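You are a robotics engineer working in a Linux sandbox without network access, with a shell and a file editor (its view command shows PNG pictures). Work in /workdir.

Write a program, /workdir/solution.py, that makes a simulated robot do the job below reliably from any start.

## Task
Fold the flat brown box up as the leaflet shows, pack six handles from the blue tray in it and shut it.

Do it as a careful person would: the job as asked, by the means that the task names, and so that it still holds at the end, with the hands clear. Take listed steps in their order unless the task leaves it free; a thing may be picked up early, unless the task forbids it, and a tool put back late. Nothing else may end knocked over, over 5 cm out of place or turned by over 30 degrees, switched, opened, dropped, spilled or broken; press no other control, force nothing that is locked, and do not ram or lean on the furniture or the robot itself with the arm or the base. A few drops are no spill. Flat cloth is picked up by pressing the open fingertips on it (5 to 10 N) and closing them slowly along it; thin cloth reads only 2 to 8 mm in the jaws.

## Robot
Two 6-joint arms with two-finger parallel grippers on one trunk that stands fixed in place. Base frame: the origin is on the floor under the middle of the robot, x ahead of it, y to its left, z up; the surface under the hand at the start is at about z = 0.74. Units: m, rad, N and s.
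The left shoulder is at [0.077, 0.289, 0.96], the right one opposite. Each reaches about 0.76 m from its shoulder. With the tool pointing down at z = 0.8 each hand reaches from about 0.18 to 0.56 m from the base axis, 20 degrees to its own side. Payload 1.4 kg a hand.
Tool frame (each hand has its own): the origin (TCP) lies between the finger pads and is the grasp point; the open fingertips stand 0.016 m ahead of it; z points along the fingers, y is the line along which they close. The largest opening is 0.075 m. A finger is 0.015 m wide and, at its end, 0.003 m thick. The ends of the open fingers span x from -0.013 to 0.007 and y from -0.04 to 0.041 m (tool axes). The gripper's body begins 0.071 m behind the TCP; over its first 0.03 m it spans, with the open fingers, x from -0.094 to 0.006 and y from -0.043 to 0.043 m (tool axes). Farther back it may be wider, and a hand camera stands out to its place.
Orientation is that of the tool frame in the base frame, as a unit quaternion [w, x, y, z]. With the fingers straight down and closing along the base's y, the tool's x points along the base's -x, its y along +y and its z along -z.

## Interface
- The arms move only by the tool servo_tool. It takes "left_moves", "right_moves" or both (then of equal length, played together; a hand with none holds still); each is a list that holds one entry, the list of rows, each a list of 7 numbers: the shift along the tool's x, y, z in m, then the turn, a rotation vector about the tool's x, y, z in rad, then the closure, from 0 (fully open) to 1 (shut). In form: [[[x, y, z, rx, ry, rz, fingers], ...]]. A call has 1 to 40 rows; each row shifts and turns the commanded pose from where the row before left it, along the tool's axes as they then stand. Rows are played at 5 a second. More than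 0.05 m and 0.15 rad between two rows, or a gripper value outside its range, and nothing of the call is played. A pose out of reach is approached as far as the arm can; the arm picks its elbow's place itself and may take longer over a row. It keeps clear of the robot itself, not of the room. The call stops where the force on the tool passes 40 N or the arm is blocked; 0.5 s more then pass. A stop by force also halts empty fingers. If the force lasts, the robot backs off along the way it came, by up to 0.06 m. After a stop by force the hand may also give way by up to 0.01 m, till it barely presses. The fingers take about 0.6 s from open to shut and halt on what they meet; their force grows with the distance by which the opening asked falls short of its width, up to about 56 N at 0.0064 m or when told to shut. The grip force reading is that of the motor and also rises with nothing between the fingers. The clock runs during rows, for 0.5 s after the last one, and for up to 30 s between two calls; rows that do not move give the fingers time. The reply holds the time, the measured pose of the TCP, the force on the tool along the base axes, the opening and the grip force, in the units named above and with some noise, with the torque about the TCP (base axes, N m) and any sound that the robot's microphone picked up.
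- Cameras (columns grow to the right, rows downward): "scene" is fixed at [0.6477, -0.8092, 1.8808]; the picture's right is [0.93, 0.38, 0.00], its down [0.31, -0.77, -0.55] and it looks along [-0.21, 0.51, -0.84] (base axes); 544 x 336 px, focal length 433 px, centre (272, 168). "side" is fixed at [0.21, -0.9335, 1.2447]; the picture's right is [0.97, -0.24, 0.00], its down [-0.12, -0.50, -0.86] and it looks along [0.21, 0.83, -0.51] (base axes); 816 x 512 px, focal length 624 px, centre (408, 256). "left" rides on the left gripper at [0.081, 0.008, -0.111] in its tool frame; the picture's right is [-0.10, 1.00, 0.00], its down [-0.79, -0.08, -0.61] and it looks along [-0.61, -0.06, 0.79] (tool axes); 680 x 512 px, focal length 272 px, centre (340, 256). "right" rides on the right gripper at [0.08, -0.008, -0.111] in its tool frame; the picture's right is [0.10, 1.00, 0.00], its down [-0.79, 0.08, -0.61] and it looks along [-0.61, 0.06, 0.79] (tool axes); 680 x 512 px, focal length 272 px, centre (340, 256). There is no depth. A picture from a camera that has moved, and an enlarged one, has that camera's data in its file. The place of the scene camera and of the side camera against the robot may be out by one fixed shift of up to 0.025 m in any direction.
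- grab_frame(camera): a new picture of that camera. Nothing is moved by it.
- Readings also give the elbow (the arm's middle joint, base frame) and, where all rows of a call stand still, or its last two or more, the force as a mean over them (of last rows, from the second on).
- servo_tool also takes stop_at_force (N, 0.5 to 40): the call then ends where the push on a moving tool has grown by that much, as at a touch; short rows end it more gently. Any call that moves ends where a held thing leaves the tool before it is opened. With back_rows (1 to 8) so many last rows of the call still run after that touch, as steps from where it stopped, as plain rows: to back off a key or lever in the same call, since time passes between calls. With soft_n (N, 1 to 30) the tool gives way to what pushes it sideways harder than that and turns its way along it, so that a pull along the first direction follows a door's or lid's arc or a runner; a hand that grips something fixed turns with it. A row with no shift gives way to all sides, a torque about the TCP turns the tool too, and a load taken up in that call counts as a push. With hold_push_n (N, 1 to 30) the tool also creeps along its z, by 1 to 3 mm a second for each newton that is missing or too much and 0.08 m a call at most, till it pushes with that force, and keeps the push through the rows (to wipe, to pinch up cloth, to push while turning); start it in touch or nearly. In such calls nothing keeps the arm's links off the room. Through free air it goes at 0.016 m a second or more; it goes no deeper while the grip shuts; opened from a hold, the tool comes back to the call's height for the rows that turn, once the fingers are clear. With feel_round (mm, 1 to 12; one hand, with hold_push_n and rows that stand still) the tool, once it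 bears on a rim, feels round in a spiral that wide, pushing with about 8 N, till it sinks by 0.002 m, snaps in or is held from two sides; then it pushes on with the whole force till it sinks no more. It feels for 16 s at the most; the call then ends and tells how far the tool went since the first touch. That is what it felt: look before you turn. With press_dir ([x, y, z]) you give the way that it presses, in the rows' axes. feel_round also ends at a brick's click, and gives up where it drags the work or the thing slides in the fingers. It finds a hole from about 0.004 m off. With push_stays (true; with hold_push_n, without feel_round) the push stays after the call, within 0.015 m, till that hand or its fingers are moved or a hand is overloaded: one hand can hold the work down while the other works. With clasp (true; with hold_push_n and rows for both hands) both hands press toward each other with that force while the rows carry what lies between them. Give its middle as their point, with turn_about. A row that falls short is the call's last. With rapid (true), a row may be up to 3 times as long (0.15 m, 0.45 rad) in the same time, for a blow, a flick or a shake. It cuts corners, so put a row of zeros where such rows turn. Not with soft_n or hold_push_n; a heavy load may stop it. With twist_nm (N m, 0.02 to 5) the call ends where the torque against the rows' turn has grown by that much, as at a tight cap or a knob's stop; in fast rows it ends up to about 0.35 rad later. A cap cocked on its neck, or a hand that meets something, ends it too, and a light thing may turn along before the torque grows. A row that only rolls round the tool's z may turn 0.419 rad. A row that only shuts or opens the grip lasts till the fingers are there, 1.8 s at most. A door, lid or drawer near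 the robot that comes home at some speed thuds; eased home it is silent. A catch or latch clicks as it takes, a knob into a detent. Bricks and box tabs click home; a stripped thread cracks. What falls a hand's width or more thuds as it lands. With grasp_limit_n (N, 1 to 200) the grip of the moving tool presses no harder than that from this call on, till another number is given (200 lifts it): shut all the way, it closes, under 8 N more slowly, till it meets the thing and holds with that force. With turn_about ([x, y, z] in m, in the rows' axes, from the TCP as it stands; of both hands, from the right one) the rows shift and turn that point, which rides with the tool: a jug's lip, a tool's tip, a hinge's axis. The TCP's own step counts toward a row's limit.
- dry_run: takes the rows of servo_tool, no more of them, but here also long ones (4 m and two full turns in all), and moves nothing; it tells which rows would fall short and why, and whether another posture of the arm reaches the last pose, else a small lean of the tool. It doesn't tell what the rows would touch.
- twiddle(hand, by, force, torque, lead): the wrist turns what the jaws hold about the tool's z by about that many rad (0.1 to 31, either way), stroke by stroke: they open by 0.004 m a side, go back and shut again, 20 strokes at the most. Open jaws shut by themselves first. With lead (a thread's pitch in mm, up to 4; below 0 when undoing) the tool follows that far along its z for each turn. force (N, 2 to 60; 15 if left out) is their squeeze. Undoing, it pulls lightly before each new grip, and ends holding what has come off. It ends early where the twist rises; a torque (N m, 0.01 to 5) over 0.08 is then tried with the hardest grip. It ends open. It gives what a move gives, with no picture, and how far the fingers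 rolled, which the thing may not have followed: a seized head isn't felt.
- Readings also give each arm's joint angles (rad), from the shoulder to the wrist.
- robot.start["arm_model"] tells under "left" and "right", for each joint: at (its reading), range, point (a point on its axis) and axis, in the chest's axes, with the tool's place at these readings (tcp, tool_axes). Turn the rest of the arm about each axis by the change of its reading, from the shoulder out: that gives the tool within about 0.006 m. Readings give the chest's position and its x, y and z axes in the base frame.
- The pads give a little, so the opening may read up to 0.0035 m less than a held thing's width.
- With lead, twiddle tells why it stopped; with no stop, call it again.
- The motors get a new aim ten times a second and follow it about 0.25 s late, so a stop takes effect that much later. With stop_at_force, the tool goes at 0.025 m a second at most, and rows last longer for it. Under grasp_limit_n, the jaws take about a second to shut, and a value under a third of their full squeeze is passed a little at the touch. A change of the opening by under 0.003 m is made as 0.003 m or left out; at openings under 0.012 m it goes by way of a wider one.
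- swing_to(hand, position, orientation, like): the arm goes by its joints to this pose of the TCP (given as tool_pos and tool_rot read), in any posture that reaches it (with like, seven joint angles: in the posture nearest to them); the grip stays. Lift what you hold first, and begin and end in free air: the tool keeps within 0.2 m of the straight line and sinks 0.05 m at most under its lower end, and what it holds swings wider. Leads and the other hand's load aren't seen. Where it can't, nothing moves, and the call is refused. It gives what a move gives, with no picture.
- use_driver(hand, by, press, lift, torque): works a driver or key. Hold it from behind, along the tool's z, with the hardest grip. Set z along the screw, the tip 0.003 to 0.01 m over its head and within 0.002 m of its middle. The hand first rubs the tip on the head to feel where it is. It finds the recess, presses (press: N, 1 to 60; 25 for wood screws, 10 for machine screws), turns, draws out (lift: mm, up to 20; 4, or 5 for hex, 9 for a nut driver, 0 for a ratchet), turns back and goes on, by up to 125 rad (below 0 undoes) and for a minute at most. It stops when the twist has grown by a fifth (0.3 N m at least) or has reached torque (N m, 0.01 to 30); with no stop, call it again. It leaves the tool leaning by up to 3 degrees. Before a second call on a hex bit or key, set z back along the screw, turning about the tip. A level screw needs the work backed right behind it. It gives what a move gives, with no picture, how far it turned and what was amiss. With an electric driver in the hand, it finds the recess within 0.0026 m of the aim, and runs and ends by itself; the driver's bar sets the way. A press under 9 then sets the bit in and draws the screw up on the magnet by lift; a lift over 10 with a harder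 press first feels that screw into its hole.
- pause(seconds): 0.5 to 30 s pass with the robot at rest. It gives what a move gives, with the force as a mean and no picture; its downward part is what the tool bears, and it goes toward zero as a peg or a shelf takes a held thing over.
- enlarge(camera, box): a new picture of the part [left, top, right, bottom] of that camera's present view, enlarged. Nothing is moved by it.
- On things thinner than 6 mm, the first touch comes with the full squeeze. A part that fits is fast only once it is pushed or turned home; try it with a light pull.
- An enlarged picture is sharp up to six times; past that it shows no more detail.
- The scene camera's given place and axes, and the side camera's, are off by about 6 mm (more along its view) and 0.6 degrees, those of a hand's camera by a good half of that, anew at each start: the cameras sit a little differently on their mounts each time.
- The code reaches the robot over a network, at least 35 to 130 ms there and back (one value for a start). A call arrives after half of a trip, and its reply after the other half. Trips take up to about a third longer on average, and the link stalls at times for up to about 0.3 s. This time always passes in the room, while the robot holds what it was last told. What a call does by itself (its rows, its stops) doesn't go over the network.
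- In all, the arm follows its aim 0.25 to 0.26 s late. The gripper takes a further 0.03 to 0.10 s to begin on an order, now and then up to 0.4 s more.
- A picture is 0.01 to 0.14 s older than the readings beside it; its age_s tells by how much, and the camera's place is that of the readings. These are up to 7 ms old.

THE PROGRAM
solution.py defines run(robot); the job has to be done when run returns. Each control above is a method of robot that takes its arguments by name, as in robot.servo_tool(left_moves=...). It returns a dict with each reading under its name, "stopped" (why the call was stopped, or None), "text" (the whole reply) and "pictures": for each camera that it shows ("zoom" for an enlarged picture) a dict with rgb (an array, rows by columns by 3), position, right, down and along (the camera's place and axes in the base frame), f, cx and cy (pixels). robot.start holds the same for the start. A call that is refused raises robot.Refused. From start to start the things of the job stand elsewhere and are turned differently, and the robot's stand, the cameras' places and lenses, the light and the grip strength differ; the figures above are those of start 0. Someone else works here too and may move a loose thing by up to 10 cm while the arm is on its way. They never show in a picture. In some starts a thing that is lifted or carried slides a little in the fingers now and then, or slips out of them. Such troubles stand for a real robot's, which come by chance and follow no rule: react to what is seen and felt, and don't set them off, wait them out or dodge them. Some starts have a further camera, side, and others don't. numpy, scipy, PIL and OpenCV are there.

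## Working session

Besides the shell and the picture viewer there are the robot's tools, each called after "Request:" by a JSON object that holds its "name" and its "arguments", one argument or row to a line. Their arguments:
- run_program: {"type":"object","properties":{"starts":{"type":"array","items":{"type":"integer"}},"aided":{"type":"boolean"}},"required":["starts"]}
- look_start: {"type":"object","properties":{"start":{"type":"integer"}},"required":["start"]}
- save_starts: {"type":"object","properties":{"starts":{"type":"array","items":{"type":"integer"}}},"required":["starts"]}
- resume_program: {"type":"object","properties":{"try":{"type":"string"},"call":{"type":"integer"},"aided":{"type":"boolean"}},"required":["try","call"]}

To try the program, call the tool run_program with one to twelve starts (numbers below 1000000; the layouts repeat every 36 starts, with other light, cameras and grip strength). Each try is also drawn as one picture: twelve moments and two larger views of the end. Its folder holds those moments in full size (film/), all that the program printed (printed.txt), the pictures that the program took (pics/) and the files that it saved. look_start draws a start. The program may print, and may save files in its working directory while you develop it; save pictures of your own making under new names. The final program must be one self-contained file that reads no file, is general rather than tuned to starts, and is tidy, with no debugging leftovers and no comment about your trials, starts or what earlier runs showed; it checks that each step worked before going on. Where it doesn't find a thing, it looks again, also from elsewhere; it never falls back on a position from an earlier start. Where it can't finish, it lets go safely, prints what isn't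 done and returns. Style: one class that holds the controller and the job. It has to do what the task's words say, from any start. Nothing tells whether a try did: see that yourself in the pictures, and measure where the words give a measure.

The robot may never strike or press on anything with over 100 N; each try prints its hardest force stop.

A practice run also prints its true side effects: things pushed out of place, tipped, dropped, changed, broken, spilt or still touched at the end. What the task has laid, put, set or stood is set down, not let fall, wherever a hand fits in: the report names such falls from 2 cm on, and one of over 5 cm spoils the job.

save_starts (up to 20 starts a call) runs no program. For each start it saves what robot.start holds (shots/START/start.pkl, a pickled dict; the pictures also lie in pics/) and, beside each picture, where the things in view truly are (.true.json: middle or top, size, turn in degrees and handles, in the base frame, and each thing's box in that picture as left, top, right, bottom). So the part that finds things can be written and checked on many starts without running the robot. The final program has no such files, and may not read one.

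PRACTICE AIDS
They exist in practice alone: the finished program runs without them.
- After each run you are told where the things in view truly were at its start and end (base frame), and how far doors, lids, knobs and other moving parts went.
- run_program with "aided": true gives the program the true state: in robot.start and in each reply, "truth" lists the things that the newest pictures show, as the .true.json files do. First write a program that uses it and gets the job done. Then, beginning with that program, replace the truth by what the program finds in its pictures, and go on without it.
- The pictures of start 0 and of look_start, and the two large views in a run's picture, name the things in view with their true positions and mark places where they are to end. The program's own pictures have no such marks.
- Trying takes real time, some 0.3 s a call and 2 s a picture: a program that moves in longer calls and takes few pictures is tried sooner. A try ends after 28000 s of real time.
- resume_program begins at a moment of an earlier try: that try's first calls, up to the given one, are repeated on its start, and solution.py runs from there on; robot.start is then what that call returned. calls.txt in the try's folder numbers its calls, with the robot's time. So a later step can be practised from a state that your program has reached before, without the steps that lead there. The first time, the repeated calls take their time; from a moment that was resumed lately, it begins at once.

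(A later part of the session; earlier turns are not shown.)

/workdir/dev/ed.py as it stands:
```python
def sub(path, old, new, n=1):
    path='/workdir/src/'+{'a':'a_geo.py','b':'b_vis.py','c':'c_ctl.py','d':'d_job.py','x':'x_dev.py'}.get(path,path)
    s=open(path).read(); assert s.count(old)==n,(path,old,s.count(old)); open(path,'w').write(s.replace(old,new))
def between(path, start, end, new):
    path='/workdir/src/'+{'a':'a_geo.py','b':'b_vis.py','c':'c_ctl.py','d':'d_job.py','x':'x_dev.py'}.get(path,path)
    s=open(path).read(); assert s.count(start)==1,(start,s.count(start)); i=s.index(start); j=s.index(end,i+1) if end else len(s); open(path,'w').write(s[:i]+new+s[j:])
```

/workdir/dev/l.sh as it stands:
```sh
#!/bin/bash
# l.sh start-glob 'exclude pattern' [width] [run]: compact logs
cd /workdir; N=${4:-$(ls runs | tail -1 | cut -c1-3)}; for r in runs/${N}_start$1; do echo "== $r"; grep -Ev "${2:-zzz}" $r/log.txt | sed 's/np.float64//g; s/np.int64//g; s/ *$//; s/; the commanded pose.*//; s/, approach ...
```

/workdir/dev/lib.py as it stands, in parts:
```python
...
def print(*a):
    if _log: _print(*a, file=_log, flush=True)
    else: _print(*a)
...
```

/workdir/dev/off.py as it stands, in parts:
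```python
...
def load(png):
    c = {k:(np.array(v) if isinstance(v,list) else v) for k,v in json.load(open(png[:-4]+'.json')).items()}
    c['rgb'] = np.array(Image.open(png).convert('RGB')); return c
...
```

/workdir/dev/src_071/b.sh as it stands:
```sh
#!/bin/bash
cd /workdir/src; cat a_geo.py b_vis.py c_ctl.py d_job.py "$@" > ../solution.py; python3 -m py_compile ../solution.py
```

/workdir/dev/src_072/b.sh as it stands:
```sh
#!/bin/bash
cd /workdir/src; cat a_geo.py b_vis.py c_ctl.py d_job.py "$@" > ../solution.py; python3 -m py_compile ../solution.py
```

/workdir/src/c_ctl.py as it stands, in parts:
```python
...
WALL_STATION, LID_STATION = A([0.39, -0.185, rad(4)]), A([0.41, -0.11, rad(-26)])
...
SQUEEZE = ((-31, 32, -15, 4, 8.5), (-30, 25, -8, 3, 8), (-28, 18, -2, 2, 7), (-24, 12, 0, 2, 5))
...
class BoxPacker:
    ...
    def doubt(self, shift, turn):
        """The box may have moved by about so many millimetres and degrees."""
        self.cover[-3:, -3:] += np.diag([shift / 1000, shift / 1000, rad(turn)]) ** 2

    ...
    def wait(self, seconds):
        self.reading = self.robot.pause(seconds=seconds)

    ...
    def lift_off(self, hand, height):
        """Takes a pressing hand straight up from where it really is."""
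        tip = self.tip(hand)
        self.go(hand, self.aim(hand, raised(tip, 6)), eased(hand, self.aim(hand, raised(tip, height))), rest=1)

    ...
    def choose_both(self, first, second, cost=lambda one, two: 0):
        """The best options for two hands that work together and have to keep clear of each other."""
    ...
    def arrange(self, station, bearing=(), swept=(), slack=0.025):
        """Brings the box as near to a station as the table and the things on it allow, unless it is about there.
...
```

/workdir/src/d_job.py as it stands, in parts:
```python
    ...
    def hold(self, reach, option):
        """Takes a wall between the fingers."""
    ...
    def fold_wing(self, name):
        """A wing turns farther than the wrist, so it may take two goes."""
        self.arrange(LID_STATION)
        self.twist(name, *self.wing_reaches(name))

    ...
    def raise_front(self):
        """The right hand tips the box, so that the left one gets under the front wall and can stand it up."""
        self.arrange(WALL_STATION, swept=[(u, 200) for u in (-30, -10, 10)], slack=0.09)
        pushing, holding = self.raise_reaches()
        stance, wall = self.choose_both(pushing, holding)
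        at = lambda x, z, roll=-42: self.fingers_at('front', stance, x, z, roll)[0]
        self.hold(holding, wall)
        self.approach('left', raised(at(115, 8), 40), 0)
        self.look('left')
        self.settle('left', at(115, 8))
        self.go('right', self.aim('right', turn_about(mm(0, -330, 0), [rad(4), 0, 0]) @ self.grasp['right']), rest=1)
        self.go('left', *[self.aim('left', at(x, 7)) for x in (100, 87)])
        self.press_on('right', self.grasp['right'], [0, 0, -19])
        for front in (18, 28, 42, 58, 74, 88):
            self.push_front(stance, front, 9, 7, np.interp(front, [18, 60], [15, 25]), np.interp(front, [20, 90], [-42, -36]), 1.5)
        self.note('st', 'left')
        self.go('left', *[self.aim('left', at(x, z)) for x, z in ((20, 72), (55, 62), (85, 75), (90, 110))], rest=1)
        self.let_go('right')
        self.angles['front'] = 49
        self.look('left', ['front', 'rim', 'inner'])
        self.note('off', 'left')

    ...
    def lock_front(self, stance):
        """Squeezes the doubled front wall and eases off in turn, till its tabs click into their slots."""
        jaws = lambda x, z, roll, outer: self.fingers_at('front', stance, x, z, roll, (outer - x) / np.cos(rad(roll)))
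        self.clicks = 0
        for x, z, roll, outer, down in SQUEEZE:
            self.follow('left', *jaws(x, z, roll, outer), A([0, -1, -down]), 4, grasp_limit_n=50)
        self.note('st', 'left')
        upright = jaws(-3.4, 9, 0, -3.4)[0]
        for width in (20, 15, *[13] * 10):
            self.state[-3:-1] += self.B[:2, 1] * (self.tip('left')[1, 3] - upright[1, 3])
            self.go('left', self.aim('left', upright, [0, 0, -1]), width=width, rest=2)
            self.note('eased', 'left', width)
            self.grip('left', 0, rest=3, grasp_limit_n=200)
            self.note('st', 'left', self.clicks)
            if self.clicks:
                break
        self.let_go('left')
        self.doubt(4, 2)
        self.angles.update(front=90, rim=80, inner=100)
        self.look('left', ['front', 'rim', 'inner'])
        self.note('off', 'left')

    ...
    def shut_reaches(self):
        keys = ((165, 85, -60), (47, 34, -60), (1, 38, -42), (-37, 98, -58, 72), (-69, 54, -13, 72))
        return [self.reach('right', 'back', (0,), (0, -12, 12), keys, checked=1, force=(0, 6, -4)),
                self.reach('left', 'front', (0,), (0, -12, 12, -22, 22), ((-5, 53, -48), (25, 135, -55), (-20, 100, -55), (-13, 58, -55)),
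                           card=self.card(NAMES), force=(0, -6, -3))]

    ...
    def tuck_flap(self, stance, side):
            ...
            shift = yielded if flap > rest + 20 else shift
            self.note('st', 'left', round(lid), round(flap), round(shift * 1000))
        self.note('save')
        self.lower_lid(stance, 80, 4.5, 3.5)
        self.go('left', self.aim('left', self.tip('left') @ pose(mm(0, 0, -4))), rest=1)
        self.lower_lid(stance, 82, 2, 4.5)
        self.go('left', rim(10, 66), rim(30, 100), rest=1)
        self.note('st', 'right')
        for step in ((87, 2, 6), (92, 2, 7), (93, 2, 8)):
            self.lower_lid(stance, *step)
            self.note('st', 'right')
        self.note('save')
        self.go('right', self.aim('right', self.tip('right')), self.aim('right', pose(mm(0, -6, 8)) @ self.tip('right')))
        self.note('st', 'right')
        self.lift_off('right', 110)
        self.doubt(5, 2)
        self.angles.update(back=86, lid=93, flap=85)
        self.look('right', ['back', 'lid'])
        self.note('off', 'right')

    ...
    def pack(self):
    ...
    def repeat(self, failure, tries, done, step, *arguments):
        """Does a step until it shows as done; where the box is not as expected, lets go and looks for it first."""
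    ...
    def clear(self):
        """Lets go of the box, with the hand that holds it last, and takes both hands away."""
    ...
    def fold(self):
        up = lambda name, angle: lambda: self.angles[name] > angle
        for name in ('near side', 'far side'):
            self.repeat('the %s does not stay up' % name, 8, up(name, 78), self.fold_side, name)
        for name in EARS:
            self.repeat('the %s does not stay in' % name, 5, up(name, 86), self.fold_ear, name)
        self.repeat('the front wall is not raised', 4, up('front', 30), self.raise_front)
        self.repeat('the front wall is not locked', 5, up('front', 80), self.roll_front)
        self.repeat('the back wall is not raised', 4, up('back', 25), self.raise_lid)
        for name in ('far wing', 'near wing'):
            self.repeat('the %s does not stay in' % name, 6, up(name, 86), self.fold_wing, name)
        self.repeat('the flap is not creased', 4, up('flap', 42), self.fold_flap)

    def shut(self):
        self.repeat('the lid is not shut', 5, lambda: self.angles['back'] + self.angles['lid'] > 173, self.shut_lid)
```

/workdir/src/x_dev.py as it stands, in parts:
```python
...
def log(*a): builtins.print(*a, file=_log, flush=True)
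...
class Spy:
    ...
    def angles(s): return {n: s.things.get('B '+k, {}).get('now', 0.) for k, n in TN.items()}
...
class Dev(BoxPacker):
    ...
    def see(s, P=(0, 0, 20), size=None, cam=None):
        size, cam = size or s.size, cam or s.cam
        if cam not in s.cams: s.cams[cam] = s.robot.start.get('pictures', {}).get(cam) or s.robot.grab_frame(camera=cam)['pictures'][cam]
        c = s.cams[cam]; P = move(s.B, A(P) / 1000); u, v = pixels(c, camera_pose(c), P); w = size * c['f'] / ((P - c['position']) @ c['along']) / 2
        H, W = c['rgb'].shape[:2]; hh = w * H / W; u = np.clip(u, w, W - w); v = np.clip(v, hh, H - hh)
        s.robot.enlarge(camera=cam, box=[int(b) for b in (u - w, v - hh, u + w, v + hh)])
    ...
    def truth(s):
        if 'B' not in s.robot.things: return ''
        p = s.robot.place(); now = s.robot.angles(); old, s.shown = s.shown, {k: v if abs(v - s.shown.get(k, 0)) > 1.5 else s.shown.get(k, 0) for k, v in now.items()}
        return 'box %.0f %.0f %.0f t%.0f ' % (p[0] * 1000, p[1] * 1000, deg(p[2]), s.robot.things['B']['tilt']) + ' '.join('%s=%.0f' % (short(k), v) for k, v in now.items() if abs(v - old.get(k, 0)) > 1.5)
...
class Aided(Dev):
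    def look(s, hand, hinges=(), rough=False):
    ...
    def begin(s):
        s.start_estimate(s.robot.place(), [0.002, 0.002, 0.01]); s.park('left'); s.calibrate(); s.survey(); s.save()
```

```bash
cd /workdir; bash dev/l.sh 11 survey 160 | tail -n +11
```

```text
follow  r #654 [ 0.3  4.9 -4. ] [-0. -4. -8.] [0 -73 46] F 1 -6 6
st      r #656 [0 -73 46] F 1 -6 6  box 410 -108 -25 t0 front=90 rim=81 inner=98 back=90 lid=21 flap=56 fs=89 ns=89 ffe=90 nfe=90 fbe=90 nbe=91 fw=88 nw=87
follow  r #657 [ 0.   2.5 -0.5] [ 0. -2. -2.] [1 -76 41|-0 -46 106] F -2 -1 0 gap 71.7 g 0
follow  r #658 [ 0.   0.2 -1.5] [1. 2. 1.] [-1 -79 39|-1 -41 96] F 0 0 1 gap 68.9 g 0
follow  r #659 [ 0.1  0.7 -2.4] [1. 1. 1.] [-1 -78 39|-1 -34 88] F 0 -1 1 gap 66.1 g 1
follow  r #660 [ 0.2  0.7 -2.7] [1. 0. 0.] [-1 -78 39|-1 -29 83] F -0 -1 2 gap 65.8 g 0
st      r #661 [-1 -78 39|-1 -29 83] F -0 -1 2 gap 65.8 g 0 box 412 -105 -24 t0 lid=49
st      r #664 91 49 [-4 -84 39|-3 -35 82] F 0 -1 2 gap 65.8 g 0 box 412 -105 -24 t0
follow  r #665 [ 0.2  0.7 -2.9] [3. 4. 3.] [-4 -82 37|-3 -34 81] F -1 -1 3 gap 65.8 g 1
follow  r #666 [ 0.4  1.6 -3. ] [ 0. -0.  0.] [0 -77 39|-0 -27 74] F -0 -2 2 gap 61.9 g 0
st      r #668 91 60 [-2 -81 39|-3 -30 74] F -0 -2 2 gap 61.9 g 0 box 416 -103 -24 t0 lid=60
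follow  r #669 [ 0.4  1.1 -2.7] [2. 3. 2.] [-2 -81 38|-2 -30 73] F -2 -1 1 gap 61.9 g 0
follow  r #670 [ 0.5  1.7 -3. ] [2. 2. 2.] [-2 -80 38|-2 -29 73] F -1 -2 1 gap 61.9 g 0
st      r #672 91 62 [-2 -81 38|-2 -30 73] F -1 -2 1 gap 61.9 g 0 box 416 -102 -24 t0 lid=62
-- ck 672 real 64
st      l #675 [0 82 120] F 2 0 0  box 416 -102 -24 t0
follow  l #676 [ 0.  -0.3 -0.9] [-0.  0. -2.] [0 74 108] F 0 -1 0
follow  r #677 [ 0.5  2.4 -2.3] [-3. -2.  1.] [4 -76 39|3 -26 77] F -2 -0 2 gap 61.9 g 0
st      l #678 62 58 1 [0 74 108] F 1 0 0  box 417 -101 -24 t0 flap=58
follow  l #679 [ 0.1 -2.2 -1.8] [ 0.  2. -3.] [-0 69 104] F -1 1 1
follow  r #680 [ 0.1  2.8 -1.4] [-2. -3.  0.] [3 -75 40|2 -26 78] F 0 0 -0 gap 61.9 g 1
st      l #681 62 71 1 [-0 69 104] F 0 1 1  box 417 -101 -24 t0 flap=70
follow  l #682 [ 0.1 -3.9 -2.5] [ 0.  4. -2.] [-0 63 99] F 2 3 2
follow  r #683 [-0.1  3.3 -0.8] [-2. -3. -0.] [3 -74 40|2 -26 78] F -1 -3 0 gap 61.9 g 1
st      l #684 62 84 3 [-0 63 99] F 1 3 2  box 417 -101 -24 t0 flap=86
follow  l #685 [-0.1 -5.1 -3. ] [ 1.  5. -1.] [-1 59 95] F -0 4 2
follow  r #686 [-0.2  4.2 -0.4] [-1. -3. -1.] [2 -74 40|1 -26 79] F -0 -2 -1 gap 61.9 g 0
st      l #687 62 97 3 [-1 59 95] F -0 3 3  box 417 -101 -24 t0 flap=95
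follow  l #688 [-0.2 -4.8 -2.9] [4. 5. 1.] [-4 55 92] F -0 3 1
follow  r #689 [-0.2  4.4 -1.6] [-1. -2. -2.] [2 -75 41|1 -25 78] F -0 -3 -0 gap 61.9 g 0
st      l #690 62 106 3 [-4 55 92] F -0 3 1  box 417 -101 -24 t0 flap=106
follow  l #691 [ 0.1 -4.4 -2.6] [4. 4. 5.] [-4 56 88] F 0 2 1
follow  r #692 [-0.2  4.5 -2. ] [-1. -3. -2.] [2 -74 41|1 -25 78] F 1 -4 1 gap 61.9 g 0
st      l #693 62 107 3 [-4 56 88] F 0 3 1  box 417 -101 -24 t0
follow  l #694 [ 0.2 -4.  -1.7] [ 3.  6. -1.] [-3 57 87] F -1 2 0
follow  r #695 [-0.2  4.5 -2.3] [-1. -3. -4.] [2 -74 42|1 -23 76] F 0 -3 1 gap 61.9 g 0
st      l #696 65 106 4 [-3 57 87] F -2 1 0  box 417 -101 -24 t0 flap=108
follow  l #697 [ 0.2 -3.6 -1.3] [ 3.  6. -2.] [-3 59 80] F -3 2 1
follow  r #698 [-0.1  4.8 -2.8] [-1. -4. -4.] [2 -74 42|1 -21 74] F -0 -5 1 gap 61.9 g 0
st      l #699 69 105 4 [-3 59 80] F -1 2 1  box 417 -101 -24 t0 lid=65
follow  l #700 [ 0.3 -3.5 -1.1] [ 3.  6. -2.] [-3 62 72] F -1 3 2
follow  r #701 [-0.1  4.9 -3.3] [-1. -4. -4.] [2 -74 42|1 -19 70] F 0 -5 3 gap 61.9 g 0
st      l #702 72 104 5 [-3 62 72] F 0 2 1  box 417 -101 -24 t0 lid=68 flap=106
follow  l #703 [ 0.3 -3.5 -0.9] [ 3.  6. -4.] [-3 64 65] F -1 1 1
follow  r #704 [-0.   5.1 -3.8] [-1. -4. -4.] [2 -73 42|1 -19 67] F -2 -4 3 gap 58.8 g 0
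st      l #705 76 103 5 [-2 64 65] F -1 2 0  box 417 -100 -24 t0 lid=72
follow  l #706 [ 0.5 -3.5 -1.1] [ 2.  5. -2.] [-2 65 58] F -0 1 0
follow  r #707 [-0.   5.1 -4.1] [-1. -5. -3.] [2 -73 42|1 -18 63] F -0 -4 3 gap 58.8 g 0
st      l #708 79 102 5 [-2 66 58] F -1 3 0  box 417 -100 -24 t0 lid=75 flap=104
follow  l #709 [ 0.4 -3.5 -1.1] [ 2.  5. -2.] [-2 66 58] F -1 2 1
follow  r #710 [-0.   5.  -4.1] [-1. -5. -3.] [2 -73 42|1 -17 62] F 0 -4 3 gap 58.8 g 0
st      l #711 80 101 5 [-2 66 58] F -2 2 -0  box 417 -100 -24 t0
-- ck 711 real 115
follow  r #712 [ 0.   2.8 -4.6] [-2. -2.  2.] [2 -76 38|2 -21 60] F 0 -0 3 gap 59.2 g 0
follow  r #714 [-0.1 -0.1 -4.5] [-2.  1.  1.] [2 -79 39|2 -23 59] F 0 0 3 gap 59.2 g 1
st      r #716 [2 -79 39|2 -23 59] F -1 -1 3 gap 59.2 g 1 box 417 -100 -24 t0 back=86 lid=83 flap=92
follow  r #717 [-0.3  0.5 -6. ] [-2.  1.  4.] [2 -79 36|2 -22 51] F -1 1 3 gap 59.2 g 1
st      r #718 [2 -79 36|2 -22 51] F -1 1 3 gap 59.2 g 1 box 417 -100 -24 t0 lid=90 flap=89
follow  r #719 [-0.4  0.4 -5.8] [-2.  1.  2.] [2 -80 37|2 -22 48] F -2 -1 4 gap 59.2 g 1
st      r #720 [2 -80 37|2 -22 48] F -2 -1 4 gap 59.2 g 1 box 417 -100 -24 t0 lid=93 flap=86
follow  r #721 [-0.5  0.6 -6.4] [-2.  1.  2.] [1 -79 37|2 -21 47] F -1 -1 5 gap 59.2 g 0
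st      r #722 [1 -79 37|2 -21 47] F -1 -1 5 gap 59.2 g 0 box 417 -100 -24 t0
-- ck 722 real 130
st      r #724 [0 -85 43|1 -27 53] F 1 1 0 gap 58.8 g 0 box 417 -100 -24 t0
off     r #726 [1 -86 154|2 -28 163] F -0 1 -0 gap 58.8 g 0 box 417 -100 -24 t0
END box 417 -100 -24 t0
```

View /workdir/runs/082_start11/film.png

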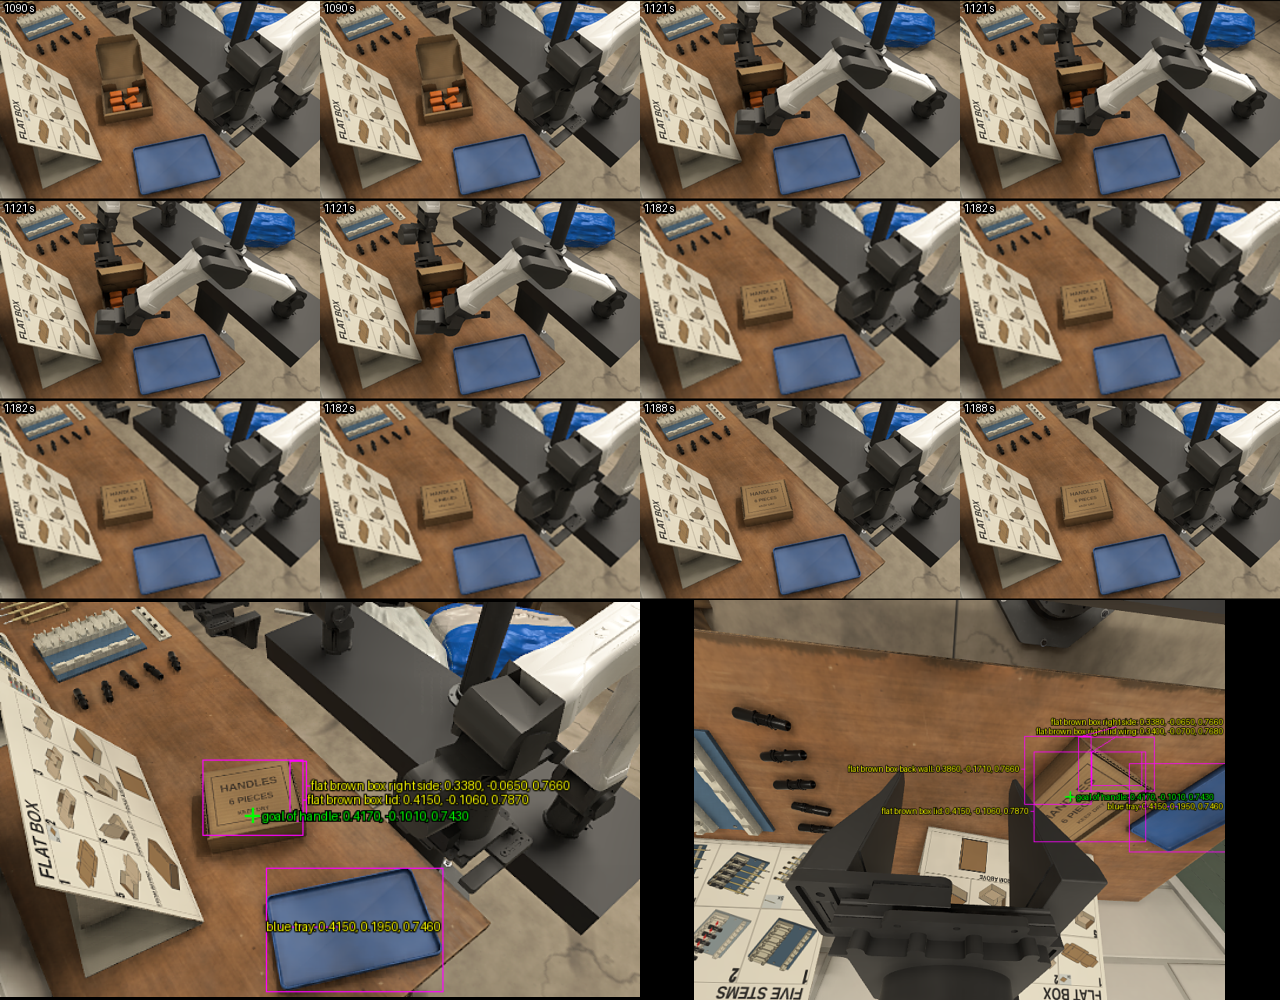

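```bash
cd /workdir; grep -h -i -B1 -A1 "click" runs/07[3-7]*/log.txt | cut -c1-200 | head -12; grep -h NOTE runs/0[67]*/log.txt | cut -c12-110 | sed 's/[0-9]//g' | sort | uniq -c | sort -rn | head; python3 - <<'EOF'
import pickle
L=pickle.load(open('/workdir/dev/lay.pkl','rb'))
print(type(L), len(L))
for k in list(L)[:1] if isinstance(L,dict) else range(1): print(k, L[k])
EOF
ls runs/*/look_*.pkl | wc -l; du -sh runs; df -h /workdir | tail -1
```

```text
eased   l #310 13 [-11 68 2|-11 81 2] F 0 0 0 gap 13.3 g 0 
   NOTE 311 heard: click, click
st      l #312 2 [-11 70 2|-11 78 2] F -0 0 -0 gap 8.4 g 56 box 371 -114 -14 t0 
     41  right hand out of reach, approached as far as the arm can: row  (row : the arm would meet the ot
     14 stopped in row  (left hand): the arm was blocked (hand on something outside); the commanded pose i
     10 right hand out of reach, approached as far as the arm can: row  (row : the arm would meet the oth
      9  right hand out of reach, approached as far as the arm can: row  (row : joint  at its end ( is 
      9  left hand out of reach, approached as far as the arm can: row  (row : the arm would meet the oth
      9  left hand out of reach, approached as far as the arm can: row  (row : the arm would meet the o
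      8  right hand out of reach, approached as far as the arm can: row  (row : the arm would meet the 
      7 stopped in row  (left hand): the arm was blocked; the commanded pose is now the measured one
      4  stopped in row  (left hand): the arm was blocked; the commanded pose is now the measured one
      3 left hand out of reach, approached as far as the arm can: row  (row : the arm would meet the ot
<class 'dict'> 20
0 {'place': array([ 0.385, -0.231,  0.   ]), 'tray': array([[ 0.37598945,  0.193445  ,  0.74      ],
       [ 0.30837053,  0.04843575,  0.74      ],
       [ 0.54401055, -0.061445  ,  0.74      ],
       [ 0.61162947,  0.08356425,  0.74      ]]), 'H': array([[ 3.68e-01,  7.00e-02,  7.57e-01,  7.30e+01],
       [ 3.99e-01,  1.35e-01,  7.57e-01,  6.30e+01],
       [ 4.45e-01,  3.40e-02,  7.57e-01,  6.20e+01],
       [ 4.76e-01,  9.90e-02,  7.57e-01,  7.00e+01],
       [ 5.53e-01,  6.30e-02,  7.57e-01,  5.90e+01],
       [ 5.22e-01, -2.00e-03,  7.57e-01,  6.90e+01]]), 'xmin': np.float64(0.2506), 'xmax': np.float64(0.5194000000000001), 'trayc': [0.46, 0.066, 65.0]}
564
1.9G	runs
/dev/vda        252G  3.5G   78G   5% /
```

```bash
cd /workdir; python3 - <<'EOF'
import sys; sys.path.insert(0,'/workdir/dev')
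from ed import *
sub('d', "for step in ((87, 2, 6), (92, 2, 7), (93, 2, 8)):", "for step in ((86, 2, 5), (89, 2, 5.5), (90, 2, 5.5)):")
sub('d', "        self.clicks = 0\n        for x, z, roll, outer, down in SQUEEZE:", "        for x, z, roll, outer, down in SQUEEZE:")
sub('d', "        self.hold(holding, wall)\n        front, rim, inner =", "        self.hold(holding, wall)\n        self.clicks = 0\n        front, rim, inner =")
sub('d', "5, up('front', 80), self.roll_front)", "5, lambda: self.angles['front'] > 80 and self.clicks, self.roll_front)")
sub('d', "up(name, 86), self.fold_ear", "up(name, 84), self.fold_ear")
sub('d', "        self.repeat('the flap is not creased', 4, up('flap', 42), self.fold_flap)\n", "        self.crease_flap()\n\n    def crease_flap(self):\n        self.repeat('the flap is not creased', 4, lambda: self.angles['flap'] > 42, self.fold_flap)\n")
sub('d', '''        self.arrange(LID_STATION)
        stance, side = self.choose_both(*self.shut_reaches())''', '''        self.crease_flap()
        self.arrange(LID_STATION)
        stance, side = self.choose_both(*self.shut_reaches())''')
sub('d', '''        self.lift_off('right', 110)
        self.doubt(5, 2)
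        self.angles.update(back=86, lid=93, flap=85)
        self.look('right', ['back', 'lid'])
''', '''        self.lift_off('right', 140)
        self.doubt(5, 2)
        self.angles.update(back=88, lid=92, flap=87)
        self.look('right', ['back', 'lid', 'flap'])
''')
EOF
cat > src/e5.py <<'EOF'
@guard
def run(robot):
    d = Aided(robot); d.shots = ('over',); d.quiet = ('planted', 'shut', 'follow', 'eased')
    if not d.resumed: d.begin()
    d.fold(); d.pack(); d.shut(); d.clear(); d.wait(5); d.see(); log('END', d.truth())
EOF
bash src/b.sh x_dev.py e5.py; python3 - <<'EOF'
import pickle, numpy as np
L=pickle.load(open('/workdir/dev/lay.pkl','rb'))
for k,v in L.items(): print(k, np.round(v['place'],3), v['trayc'], end=' | ')
EOF
```

```text
0 [ 0.385 -0.231  0.   ] [0.46, 0.066, 65.0] | 1 [ 0.52  -0.174 -0.157] [np.float64(0.533), np.float64(0.149), 96] | 2 [ 0.499 -0.175 -0.227] [np.float64(0.494), np.float64(0.112), -73] | 3 [ 0.418 -0.295  0.   ] [np.float64(0.436), np.float64(0.078), -167] | 4 [ 0.368 -0.062 -0.314] [0.473, 0.252, -86.0] | 5 [ 0.43 -0.17  0.  ] [np.float64(0.424), np.float64(0.144), -77] | 6 [ 0.475 -0.174  0.332] [np.float64(0.576), np.float64(0.113), -85] | 7 [ 0.405 -0.168  0.227] [0.463, 0.102, 84.0] | 8 [ 0.441 -0.203 -0.244] [np.float64(0.441), np.float64(0.108), 112] | 9 [ 0.412 -0.144 -0.401] [np.float64(0.475), np.float64(0.202), -87] | 10 [ 0.405 -0.232 -0.157] [0.517, 0.026, 83.0] | 11 [ 0.354 -0.103  0.052] [np.float64(0.415), np.float64(0.195), -113] | 12 [ 0.395 -0.096  0.07 ] [0.492, 0.187, -93.0] | 13 [ 0.506 -0.15  -0.227] [0.565, 0.143, -82.0] | 14 [ 0.506 -0.101 -0.052] [np.float64(0.585), np.float64(0.224), -100] | 15 [ 0.403 -0.123  0.14 ] [0.442, 0.165, -106.0] | 16 [ 0.447 -0.228 -0.227] [0.461, 0.097, -94.0] | 17 [ 0.473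 -0.205  0.052] [np.float64(0.581), np.float64(0.114), -82] | 18 [ 0.377 -0.239  0.052] [0.396, 0.103, -85.0] | 19 [ 0.409 -0.238  0.384] [0.484, 0.107, 77.0] | 
```

Request:
{"name": "run_program", "arguments": {
  "starts": [0,3,5,19],
  "aided": true
}}

```text
start 0: the program ran to its end; ended at 1442 s after 724 calls; force stops 0; side effects: none; picture: runs/083_start0/film.png
truly, at the start (base frame, m): flat brown box middle [0.385, -0.231, 0.741], turned -180.0 degrees; handle middle [0.368, 0.07, 0.757], turned 73.0 degrees; flat brown box inside top [0.385, -0.233, 0.743], turned -180.0 degrees; handle middle [0.399, 0.135, 0.757], turned 63.0 degrees; handle middle [0.445, 0.034, 0.757], turned 62.0 degrees; handle middle [0.476, 0.099, 0.757], turned 70.0 degrees; handle middle [0.553, 0.063, 0.757], turned 59.0 degrees; handle middle [0.522, -0.002, 0.757], turned 69.0 degrees; flat brown box right front ear middle [0.274, -0.13, 0.741], turned to -0.0 degrees (shut 90.0, open 0.0); flat brown box front wall middle [0.384, -0.131, 0.741], turned to -0.0 degrees (shut 90.0, open 0.0); flat brown box wall top middle [0.384, -0.103, 0.741], turned to -0.0 degrees (shut 90.0, open 0.0); flat brown box inner wall middle [0.384, -0.076, 0.741], turned to 0.0 degrees (shut 90.0, open 0.0); flat brown box right side middle [0.274, -0.232, 0.741], turned to 0.0 degrees (shut 90.0, open 0.0); blue tray middle [0.46, 0.066, 0.746], turned 65.0 degrees; flat brown box left front ear middle [0.495, -0.128, 0.741], turned to -0.0 degrees (shut 90.0, open 0.0); flat brown box right back ear middle [0.275, -0.332, 0.741], turned to 0.0 degrees (shut 90.0, open 0.0)
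truly, at the end (base frame, m): flat brown box middle [0.403, -0.129, 0.741], turned 156.0 degrees; handle middle [0.423, -0.181, 0.756], turned 66.0 degrees; flat brown box inside top [0.402, -0.131, 0.743], turned 156.0 degrees; handle middle [0.45, -0.112, 0.756], turned 65.0 degrees; handle middle [0.43, -0.144, 0.756], turned -113.0 degrees; handle middle [0.359, -0.154, 0.756], turned 64.0 degrees; handle middle [0.39, -0.086, 0.756], turned 65.0 degrees; handle middle [0.375, -0.119, 0.756], turned 65.0 degrees; flat brown box wall top middle [0.432, -0.062, 0.79], turned to 80.0 degrees (shut 90.0, open 0.0); flat brown box inner wall middle [0.431, -0.065, 0.767], turned to 99.0 degrees (shut 90.0, open 0.0); flat brown box front wall middle [0.434, -0.059, 0.766], turned to 89.5 degrees (shut 90.0, open 0.0); flat brown box right side middle [0.323, -0.094, 0.766], turned to 89.2 degrees (shut 90.0, open 0.0); flat brown box left side middle [0.483, -0.164, 0.766], turned to 88.7 degrees (shut 90.0, open 0.0); flat brown box left back ear middle [0.429, -0.22, 0.766], turned to 90.9 degrees (shut 90.0, open 0.0); flat brown box right back ear middle [0.318, -0.174, 0.766], turned to 86.8 degrees (shut 90.0, open 0.0); flat brown box right front ear middle [0.38, -0.039, 0.766], turned to 89.6 degrees (shut 90.0, open 0.0)
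truly, parts that move: flat brown box right front ear turns from 90 (shut) to 0 (open) degrees: -0 at the start, -8.9 to 157 on the way, 89.6 at the end; flat brown box front wall turns from 90 (shut) to 0 (open) degrees: -0 at the start, -0.3 to 91.5 on the way, 89.5 at the end; flat brown box wall top turns from 90 (shut) to 0 (open) degrees: -0 at the start, -0.2 to 97.3 on the way, 80 at the end; flat brown box inner wall turns from 90 (shut) to 0 (open) degrees: 0 at the start, 0 to 110.3 on the way, 99 at the end; flat brown box right side turns from 90 (shut) to 0 (open) degrees: 0 at the start, 0 to 140.5 on the way, 89.2 at the end; flat brown box left front ear turns from 90 (shut) to 0 (open) degrees: -0 at the start, -0.9 to 146.4 on the way, 89.6 at the end; flat brown box right back ear turns from 90 (shut) to 0 (open) degrees: 0 at the start, -9.2 to 156.6 on the way, 86.8 at the end; flat brown box left side turns from 90 (shut) to 0 (open) degrees: 0 at the start, 0 to 138.4 on the way, 88.7 at the end

start 3: the program ran to its end; ended at 1581 s after 846 calls; force stops 0; side effects: box tray was pushed out of place; picture: runs/083_start3/film.png
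truly, at the start (base frame, m): flat brown box middle [0.418, -0.295, 0.741], turned -180.0 degrees; handle middle [0.489, 0.003, 0.757], turned -160.0 degrees; flat brown box inside top [0.418, -0.297, 0.743], turned -180.0 degrees; handle middle [0.419, -0.013, 0.757], turned -170.0 degrees; handle middle [0.383, 0.153, 0.757], turned -174.0 degrees; handle middle [0.401, 0.07, 0.757], turned -163.0 degrees; handle middle [0.471, 0.086, 0.757], turned -171.0 degrees; handle middle [0.453, 0.169, 0.757], turned -164.0 degrees; flat brown box right front ear middle [0.307, -0.193, 0.741], turned to -0.0 degrees (shut 90.0, open 0.0); flat brown box front wall middle [0.418, -0.194, 0.741], turned to -0.0 degrees (shut 90.0, open 0.0); flat brown box wall top middle [0.417, -0.167, 0.741], turned to -0.0 degrees (shut 90.0, open 0.0); flat brown box right side middle [0.308, -0.296, 0.741], turned to 0.0 degrees (shut 90.0, open 0.0); flat brown box inner wall middle [0.417, -0.14, 0.741], turned to 0.0 degrees (shut 90.0, open 0.0); flat brown box right back ear middle [0.308, -0.396, 0.741], turned to 0.0 degrees (shut 90.0, open 0.0); flat brown box left front ear middle [0.528, -0.192, 0.741], turned to -0.0 degrees (shut 90.0, open 0.0); flat brown box back wall middle [0.419, -0.396, 0.741], turned to -0.0 degrees (shut 90.0, open 0.0)
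truly, at the end (base frame, m): flat brown box middle [0.422, -0.069, 0.741], turned 168.0 degrees; handle middle [0.451, -0.114, 0.756], turned 74.0 degrees; flat brown box inside top [0.422, -0.07, 0.743], turned 168.0 degrees; handle middle [0.468, -0.042, 0.756], turned -103.0 degrees; handle middle [0.456, -0.077, 0.756], turned 75.0 degrees; handle middle [0.38, -0.12, 0.756], turned -109.0 degrees; handle middle [0.396, -0.014, 0.756], turned 180.0 degrees; handle middle [0.391, -0.096, 0.756], turned -30.0 degrees; flat brown box right back ear middle [0.348, -0.128, 0.766], turned to 89.5 degrees (shut 90.0, open 0.0); flat brown box back wall middle [0.406, -0.145, 0.766], turned to 87.3 degrees (shut 90.0, open 0.0); blue tray middle [0.459, 0.157, 0.746], turned -172.0 degrees; flat brown box left back ear middle [0.465, -0.153, 0.766], turned to 89.5 degrees (shut 90.0, open 0.0); flat brown box right front ear middle [0.382, 0.015, 0.766], turned to 89.6 degrees (shut 90.0, open 0.0); flat brown box lid middle [0.421, -0.076, 0.79], turned to 92.2 degrees (shut 90.0, open 0.0); flat brown box right lid wing middle [0.341, -0.055, 0.772], turned to 87.7 degrees (shut 90.0, open 0.0); flat brown box right side middle [0.338, -0.05, 0.766], turned to 89.1 degrees (shut 90.0, open 0.0)
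truly, parts that move: flat brown box right front ear turns from 90 (shut) to 0 (open) degrees: -0 at the start, -9.1 to 156.8 on the way, 89.6 at the end; flat brown box front wall turns from 90 (shut) to 0 (open) degrees: -0 at the start, -3.1 to 91.4 on the way, 89.4 at the end; flat brown box wall top turns from 90 (shut) to 0 (open) degrees: -0 at the start, -0.2 to 99 on the way, 85.8 at the end; flat brown box right side turns from 90 (shut) to 0 (open) degrees: 0 at the start, 0 to 140.6 on the way, 89.1 at the end; flat brown box inner wall turns from 90 (shut) to 0 (open) degrees: 0 at the start, 0 to 107.4 on the way, 93.3 at the end; flat brown box right back ear turns from 90 (shut) to 0 (open) degrees: 0 at the start, -9.4 to 156.4 on the way, 89.5 at the end; flat brown box left front ear turns from 90 (shut) to 0 (open) degrees: -0 at the start, -0.8 to 156.9 on the way, 89.6 at the end; flat brown box back wall turns from 90 (shut) to 0 (open) degrees: -0 at the start, -0.4 to 90.6 on the way, 87.3 at the end

start 5: the program ran to its end; ended at 814 s after 448 calls; force stops 0; side effects: none; picture: runs/083_start5/film.png
truly, at the start (base frame, m): flat brown box middle [0.43, -0.17, 0.741], turned 180.0 degrees; handle middle [0.514, 0.126, 0.757], turned -80.0 degrees; flat brown box inside top [0.43, -0.172, 0.743], turned 180.0 degrees; handle middle [0.333, 0.162, 0.757], turned -74.0 degrees; handle middle [0.499, 0.197, 0.757], turned -70.0 degrees; handle middle [0.416, 0.179, 0.757], turned -81.0 degrees; handle middle [0.431, 0.109, 0.757], turned -73.0 degrees; handle middle [0.348, 0.091, 0.757], turned -84.0 degrees; flat brown box right front ear middle [0.32, -0.067, 0.741], turned to -0.0 degrees (shut 90.0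, open 0.0); flat brown box right side middle [0.319, -0.17, 0.741], turned to 0.0 degrees (shut 90.0, open 0.0); flat brown box front wall middle [0.43, -0.069, 0.741], turned to -0.0 degrees (shut 90.0, open 0.0); flat brown box wall top middle [0.43, -0.042, 0.741], turned to -0.0 degrees (shut 90.0, open 0.0); flat brown box inner wall middle [0.43, -0.015, 0.741], turned to 0.0 degrees (shut 90.0, open 0.0); flat brown box right back ear middle [0.319, -0.27, 0.741], turned to 0.0 degrees (shut 90.0, open 0.0); flat brown box back wall middle [0.43, -0.271, 0.741], turned to -0.0 degrees (shut 90.0, open 0.0); flat brown box left front ear middle [0.541, -0.068, 0.741], turned to -0.0 degrees (shut 90.0, open 0.0)
truly, at the end (base frame, m): flat brown box middle [0.427, -0.163, 0.741], turned 134.0 degrees; handle middle [0.514, 0.126, 0.757], turned -80.0 degrees; flat brown box inside top [0.426, -0.164, 0.743], turned 134.0 degrees; handle middle [0.333, 0.162, 0.757], turned -74.0 degrees; handle middle [0.499, 0.197, 0.757], turned -70.0 degrees; handle middle [0.416, 0.179, 0.757], turned -81.0 degrees; handle middle [0.431, 0.109, 0.757], turned -73.0 degrees; handle middle [0.348, 0.091, 0.757], turned -84.0 degrees; flat brown box wall top middle [0.48, -0.112, 0.79], turned to 82.6 degrees (shut 90.0, open 0.0); flat brown box inner wall middle [0.478, -0.115, 0.767], turned to 96.5 degrees (shut 90.0, open 0.0); flat brown box front wall middle [0.483, -0.11, 0.766], turned to 89.4 degrees (shut 90.0, open 0.0); flat brown box left side middle [0.487, -0.225, 0.766], turned to 90.0 degrees (shut 90.0, open 0.0); flat brown box right side middle [0.367, -0.1, 0.766], turned to 88.9 degrees (shut 90.0, open 0.0); flat brown box left back ear middle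 [0.415, -0.256, 0.765], turned to 90.3 degrees (shut 90.0, open 0.0); flat brown box right back ear middle [0.333, -0.169, 0.766], turned to 90.8 degrees (shut 90.0, open 0.0); flat brown box left front ear middle [0.52, -0.154, 0.766], turned to 89.6 degrees (shut 90.0, open 0.0)
truly, parts that move: flat brown box right front ear turns from 90 (shut) to 0 (open) degrees: -0 at the start, -10 to 156.9 on the way, 89.6 at the end; flat brown box right side turns from 90 (shut) to 0 (open) degrees: 0 at the start, 0 to 141 on the way, 88.9 at the end; flat brown box front wall turns from 90 (shut) to 0 (open) degrees: -0 at the start, -0 to 91.4 on the way, 89.4 at the end; flat brown box wall top turns from 90 (shut) to 0 (open) degrees: -0 at the start, -0.2 to 97.7 on the way, 82.6 at the end; flat brown box inner wall turns from 90 (shut) to 0 (open) degrees: 0 at the start, 0 to 107.5 on the way, 96.5 at the end; flat brown box right back ear turns from 90 (shut) to 0 (open) degrees: 0 at the start, -10.3 to 156.3 on the way, 90.8 at the end; flat brown box back wall turns from 90 (shut) to 0 (open) degrees: -0 at the start, -0.1 to 16.9 on the way, 1.8 at the end; flat brown box left front ear turns from 90 (shut) to 0 (open) degrees: -0 at the start, -0.8 to 148.9 on the way, 89.6 at the end

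start 19: the program ran to its end; ended at 1159 s after 595 calls; force stops 0; side effects: box handle2 is still touched; picture: runs/083_start19/film.png
truly, at the start (base frame, m): flat brown box middle [0.409, -0.238, 0.741], turned -158.0 degrees; handle middle [0.492, 0.142, 0.757], turned 82.0 degrees; flat brown box inside top [0.41, -0.239, 0.743], turned -158.0 degrees; handle middle [0.476, 0.072, 0.757], turned 74.0 degrees; handle middle [0.41, 0.162, 0.757], turned 75.0 degrees; handle middle [0.393, 0.092, 0.757], turned 85.0 degrees; handle middle [0.559, 0.052, 0.757], turned 81.0 degrees; handle middle [0.575, 0.123, 0.757], turned 71.0 degrees; flat brown box inner wall middle [0.351, -0.094, 0.741], turned to 0.0 degrees (shut 90.0, open 0.0); flat brown box wall top middle [0.361, -0.119, 0.741], turned to -0.0 degrees (shut 90.0, open 0.0); flat brown box front wall middle [0.371, -0.144, 0.741], turned to -0.0 degrees (shut 90.0, open 0.0); flat brown box right front ear middle [0.268, -0.184, 0.741], turned to -0.0 degrees (shut 90.0, open 0.0); flat brown box left front ear middle [0.473, -0.101, 0.741], turned to -0.0 degrees (shut 90.0, open 0.0); flat brown box right side middle [0.307, -0.279, 0.741], turned to 0.0 degrees (shut 90.0, open 0.0); flat brown box left side middle [0.512, -0.196, 0.741], turned to 0.0 degrees (shut 90.0, open 0.0); blue tray middle [0.484, 0.107, 0.746], turned 77.0 degrees
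truly, at the end (base frame, m): flat brown box middle [0.373, -0.182, 0.741], turned 160.0 degrees; handle middle [0.398, -0.23, 0.756], turned 73.0 degrees; flat brown box inside top [0.373, -0.183, 0.743], turned 160.0 degrees; handle middle [0.42, -0.156, 0.756], turned 68.0 degrees; handle middle [0.408, -0.191, 0.756], turned 71.0 degrees; handle middle [0.332, -0.203, 0.756], turned 67.0 degrees; handle middle [0.355, -0.133, 0.756], turned 68.0 degrees; handle middle [0.387, -0.095, 0.804], turned 66.0 degrees; flat brown box wall top middle [0.398, -0.112, 0.79], turned to 81.3 degrees (shut 90.0, open 0.0); flat brown box front wall middle [0.399, -0.109, 0.766], turned to 89.5 degrees (shut 90.0, open 0.0); flat brown box inner wall middle [0.397, -0.116, 0.767], turned to 97.7 degrees (shut 90.0, open 0.0); flat brown box lid flap middle [0.31, -0.356, 0.907], turned to 55.6 degrees (shut 90.0, open 0.0); flat brown box right front ear middle [0.344, -0.093, 0.766], turned to 89.6 degrees (shut 90.0, open 0.0); flat brown box left front ear middle [0.453, -0.132, 0.766], turned to 89.6 degrees (shut 90.0, open 0.0); flat brown box right side middle [0.291, -0.152, 0.766], turned to 88.8 degrees (shut 90.0, open 0.0); flat brown box right lid wing middle [0.247, -0.286, 0.841], turned to 86.9 degrees (shut 90.0, open 0.0)
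truly, parts that move: flat brown box inner wall turns from 90 (shut) to 0 (open) degrees: 0 at the start, 0 to 108.3 on the way, 97.7 at the end; flat brown box wall top turns from 90 (shut) to 0 (open) degrees: -0 at the start, -0.2 to 98 on the way, 81.3 at the end; flat brown box front wall turns from 90 (shut) to 0 (open) degrees: -0 at the start, -2.4 to 91.3 on the way, 89.5 at the end; flat brown box right front ear turns from 90 (shut) to 0 (open) degrees: -0 at the start, -6.7 to 157 on the way, 89.6 at the end; flat brown box left front ear turns from 90 (shut) to 0 (open) degrees: -0 at the start, -13.3 to 156.6 on the way, 89.6 at the end; flat brown box right side turns from 90 (shut) to 0 (open) degrees: 0 at the start, 0 to 139.4 on the way, 88.8 at the end; flat brown box left side turns from 90 (shut) to 0 (open) degrees: 0 at the start, 0 to 140.9 on the way, 88.8 at the end; flat brown box back wall turns from 90 (shut) to 0 (open) degrees: -0 at the start, -0.9 to 90.5 on the way, 35.3 at the end
```

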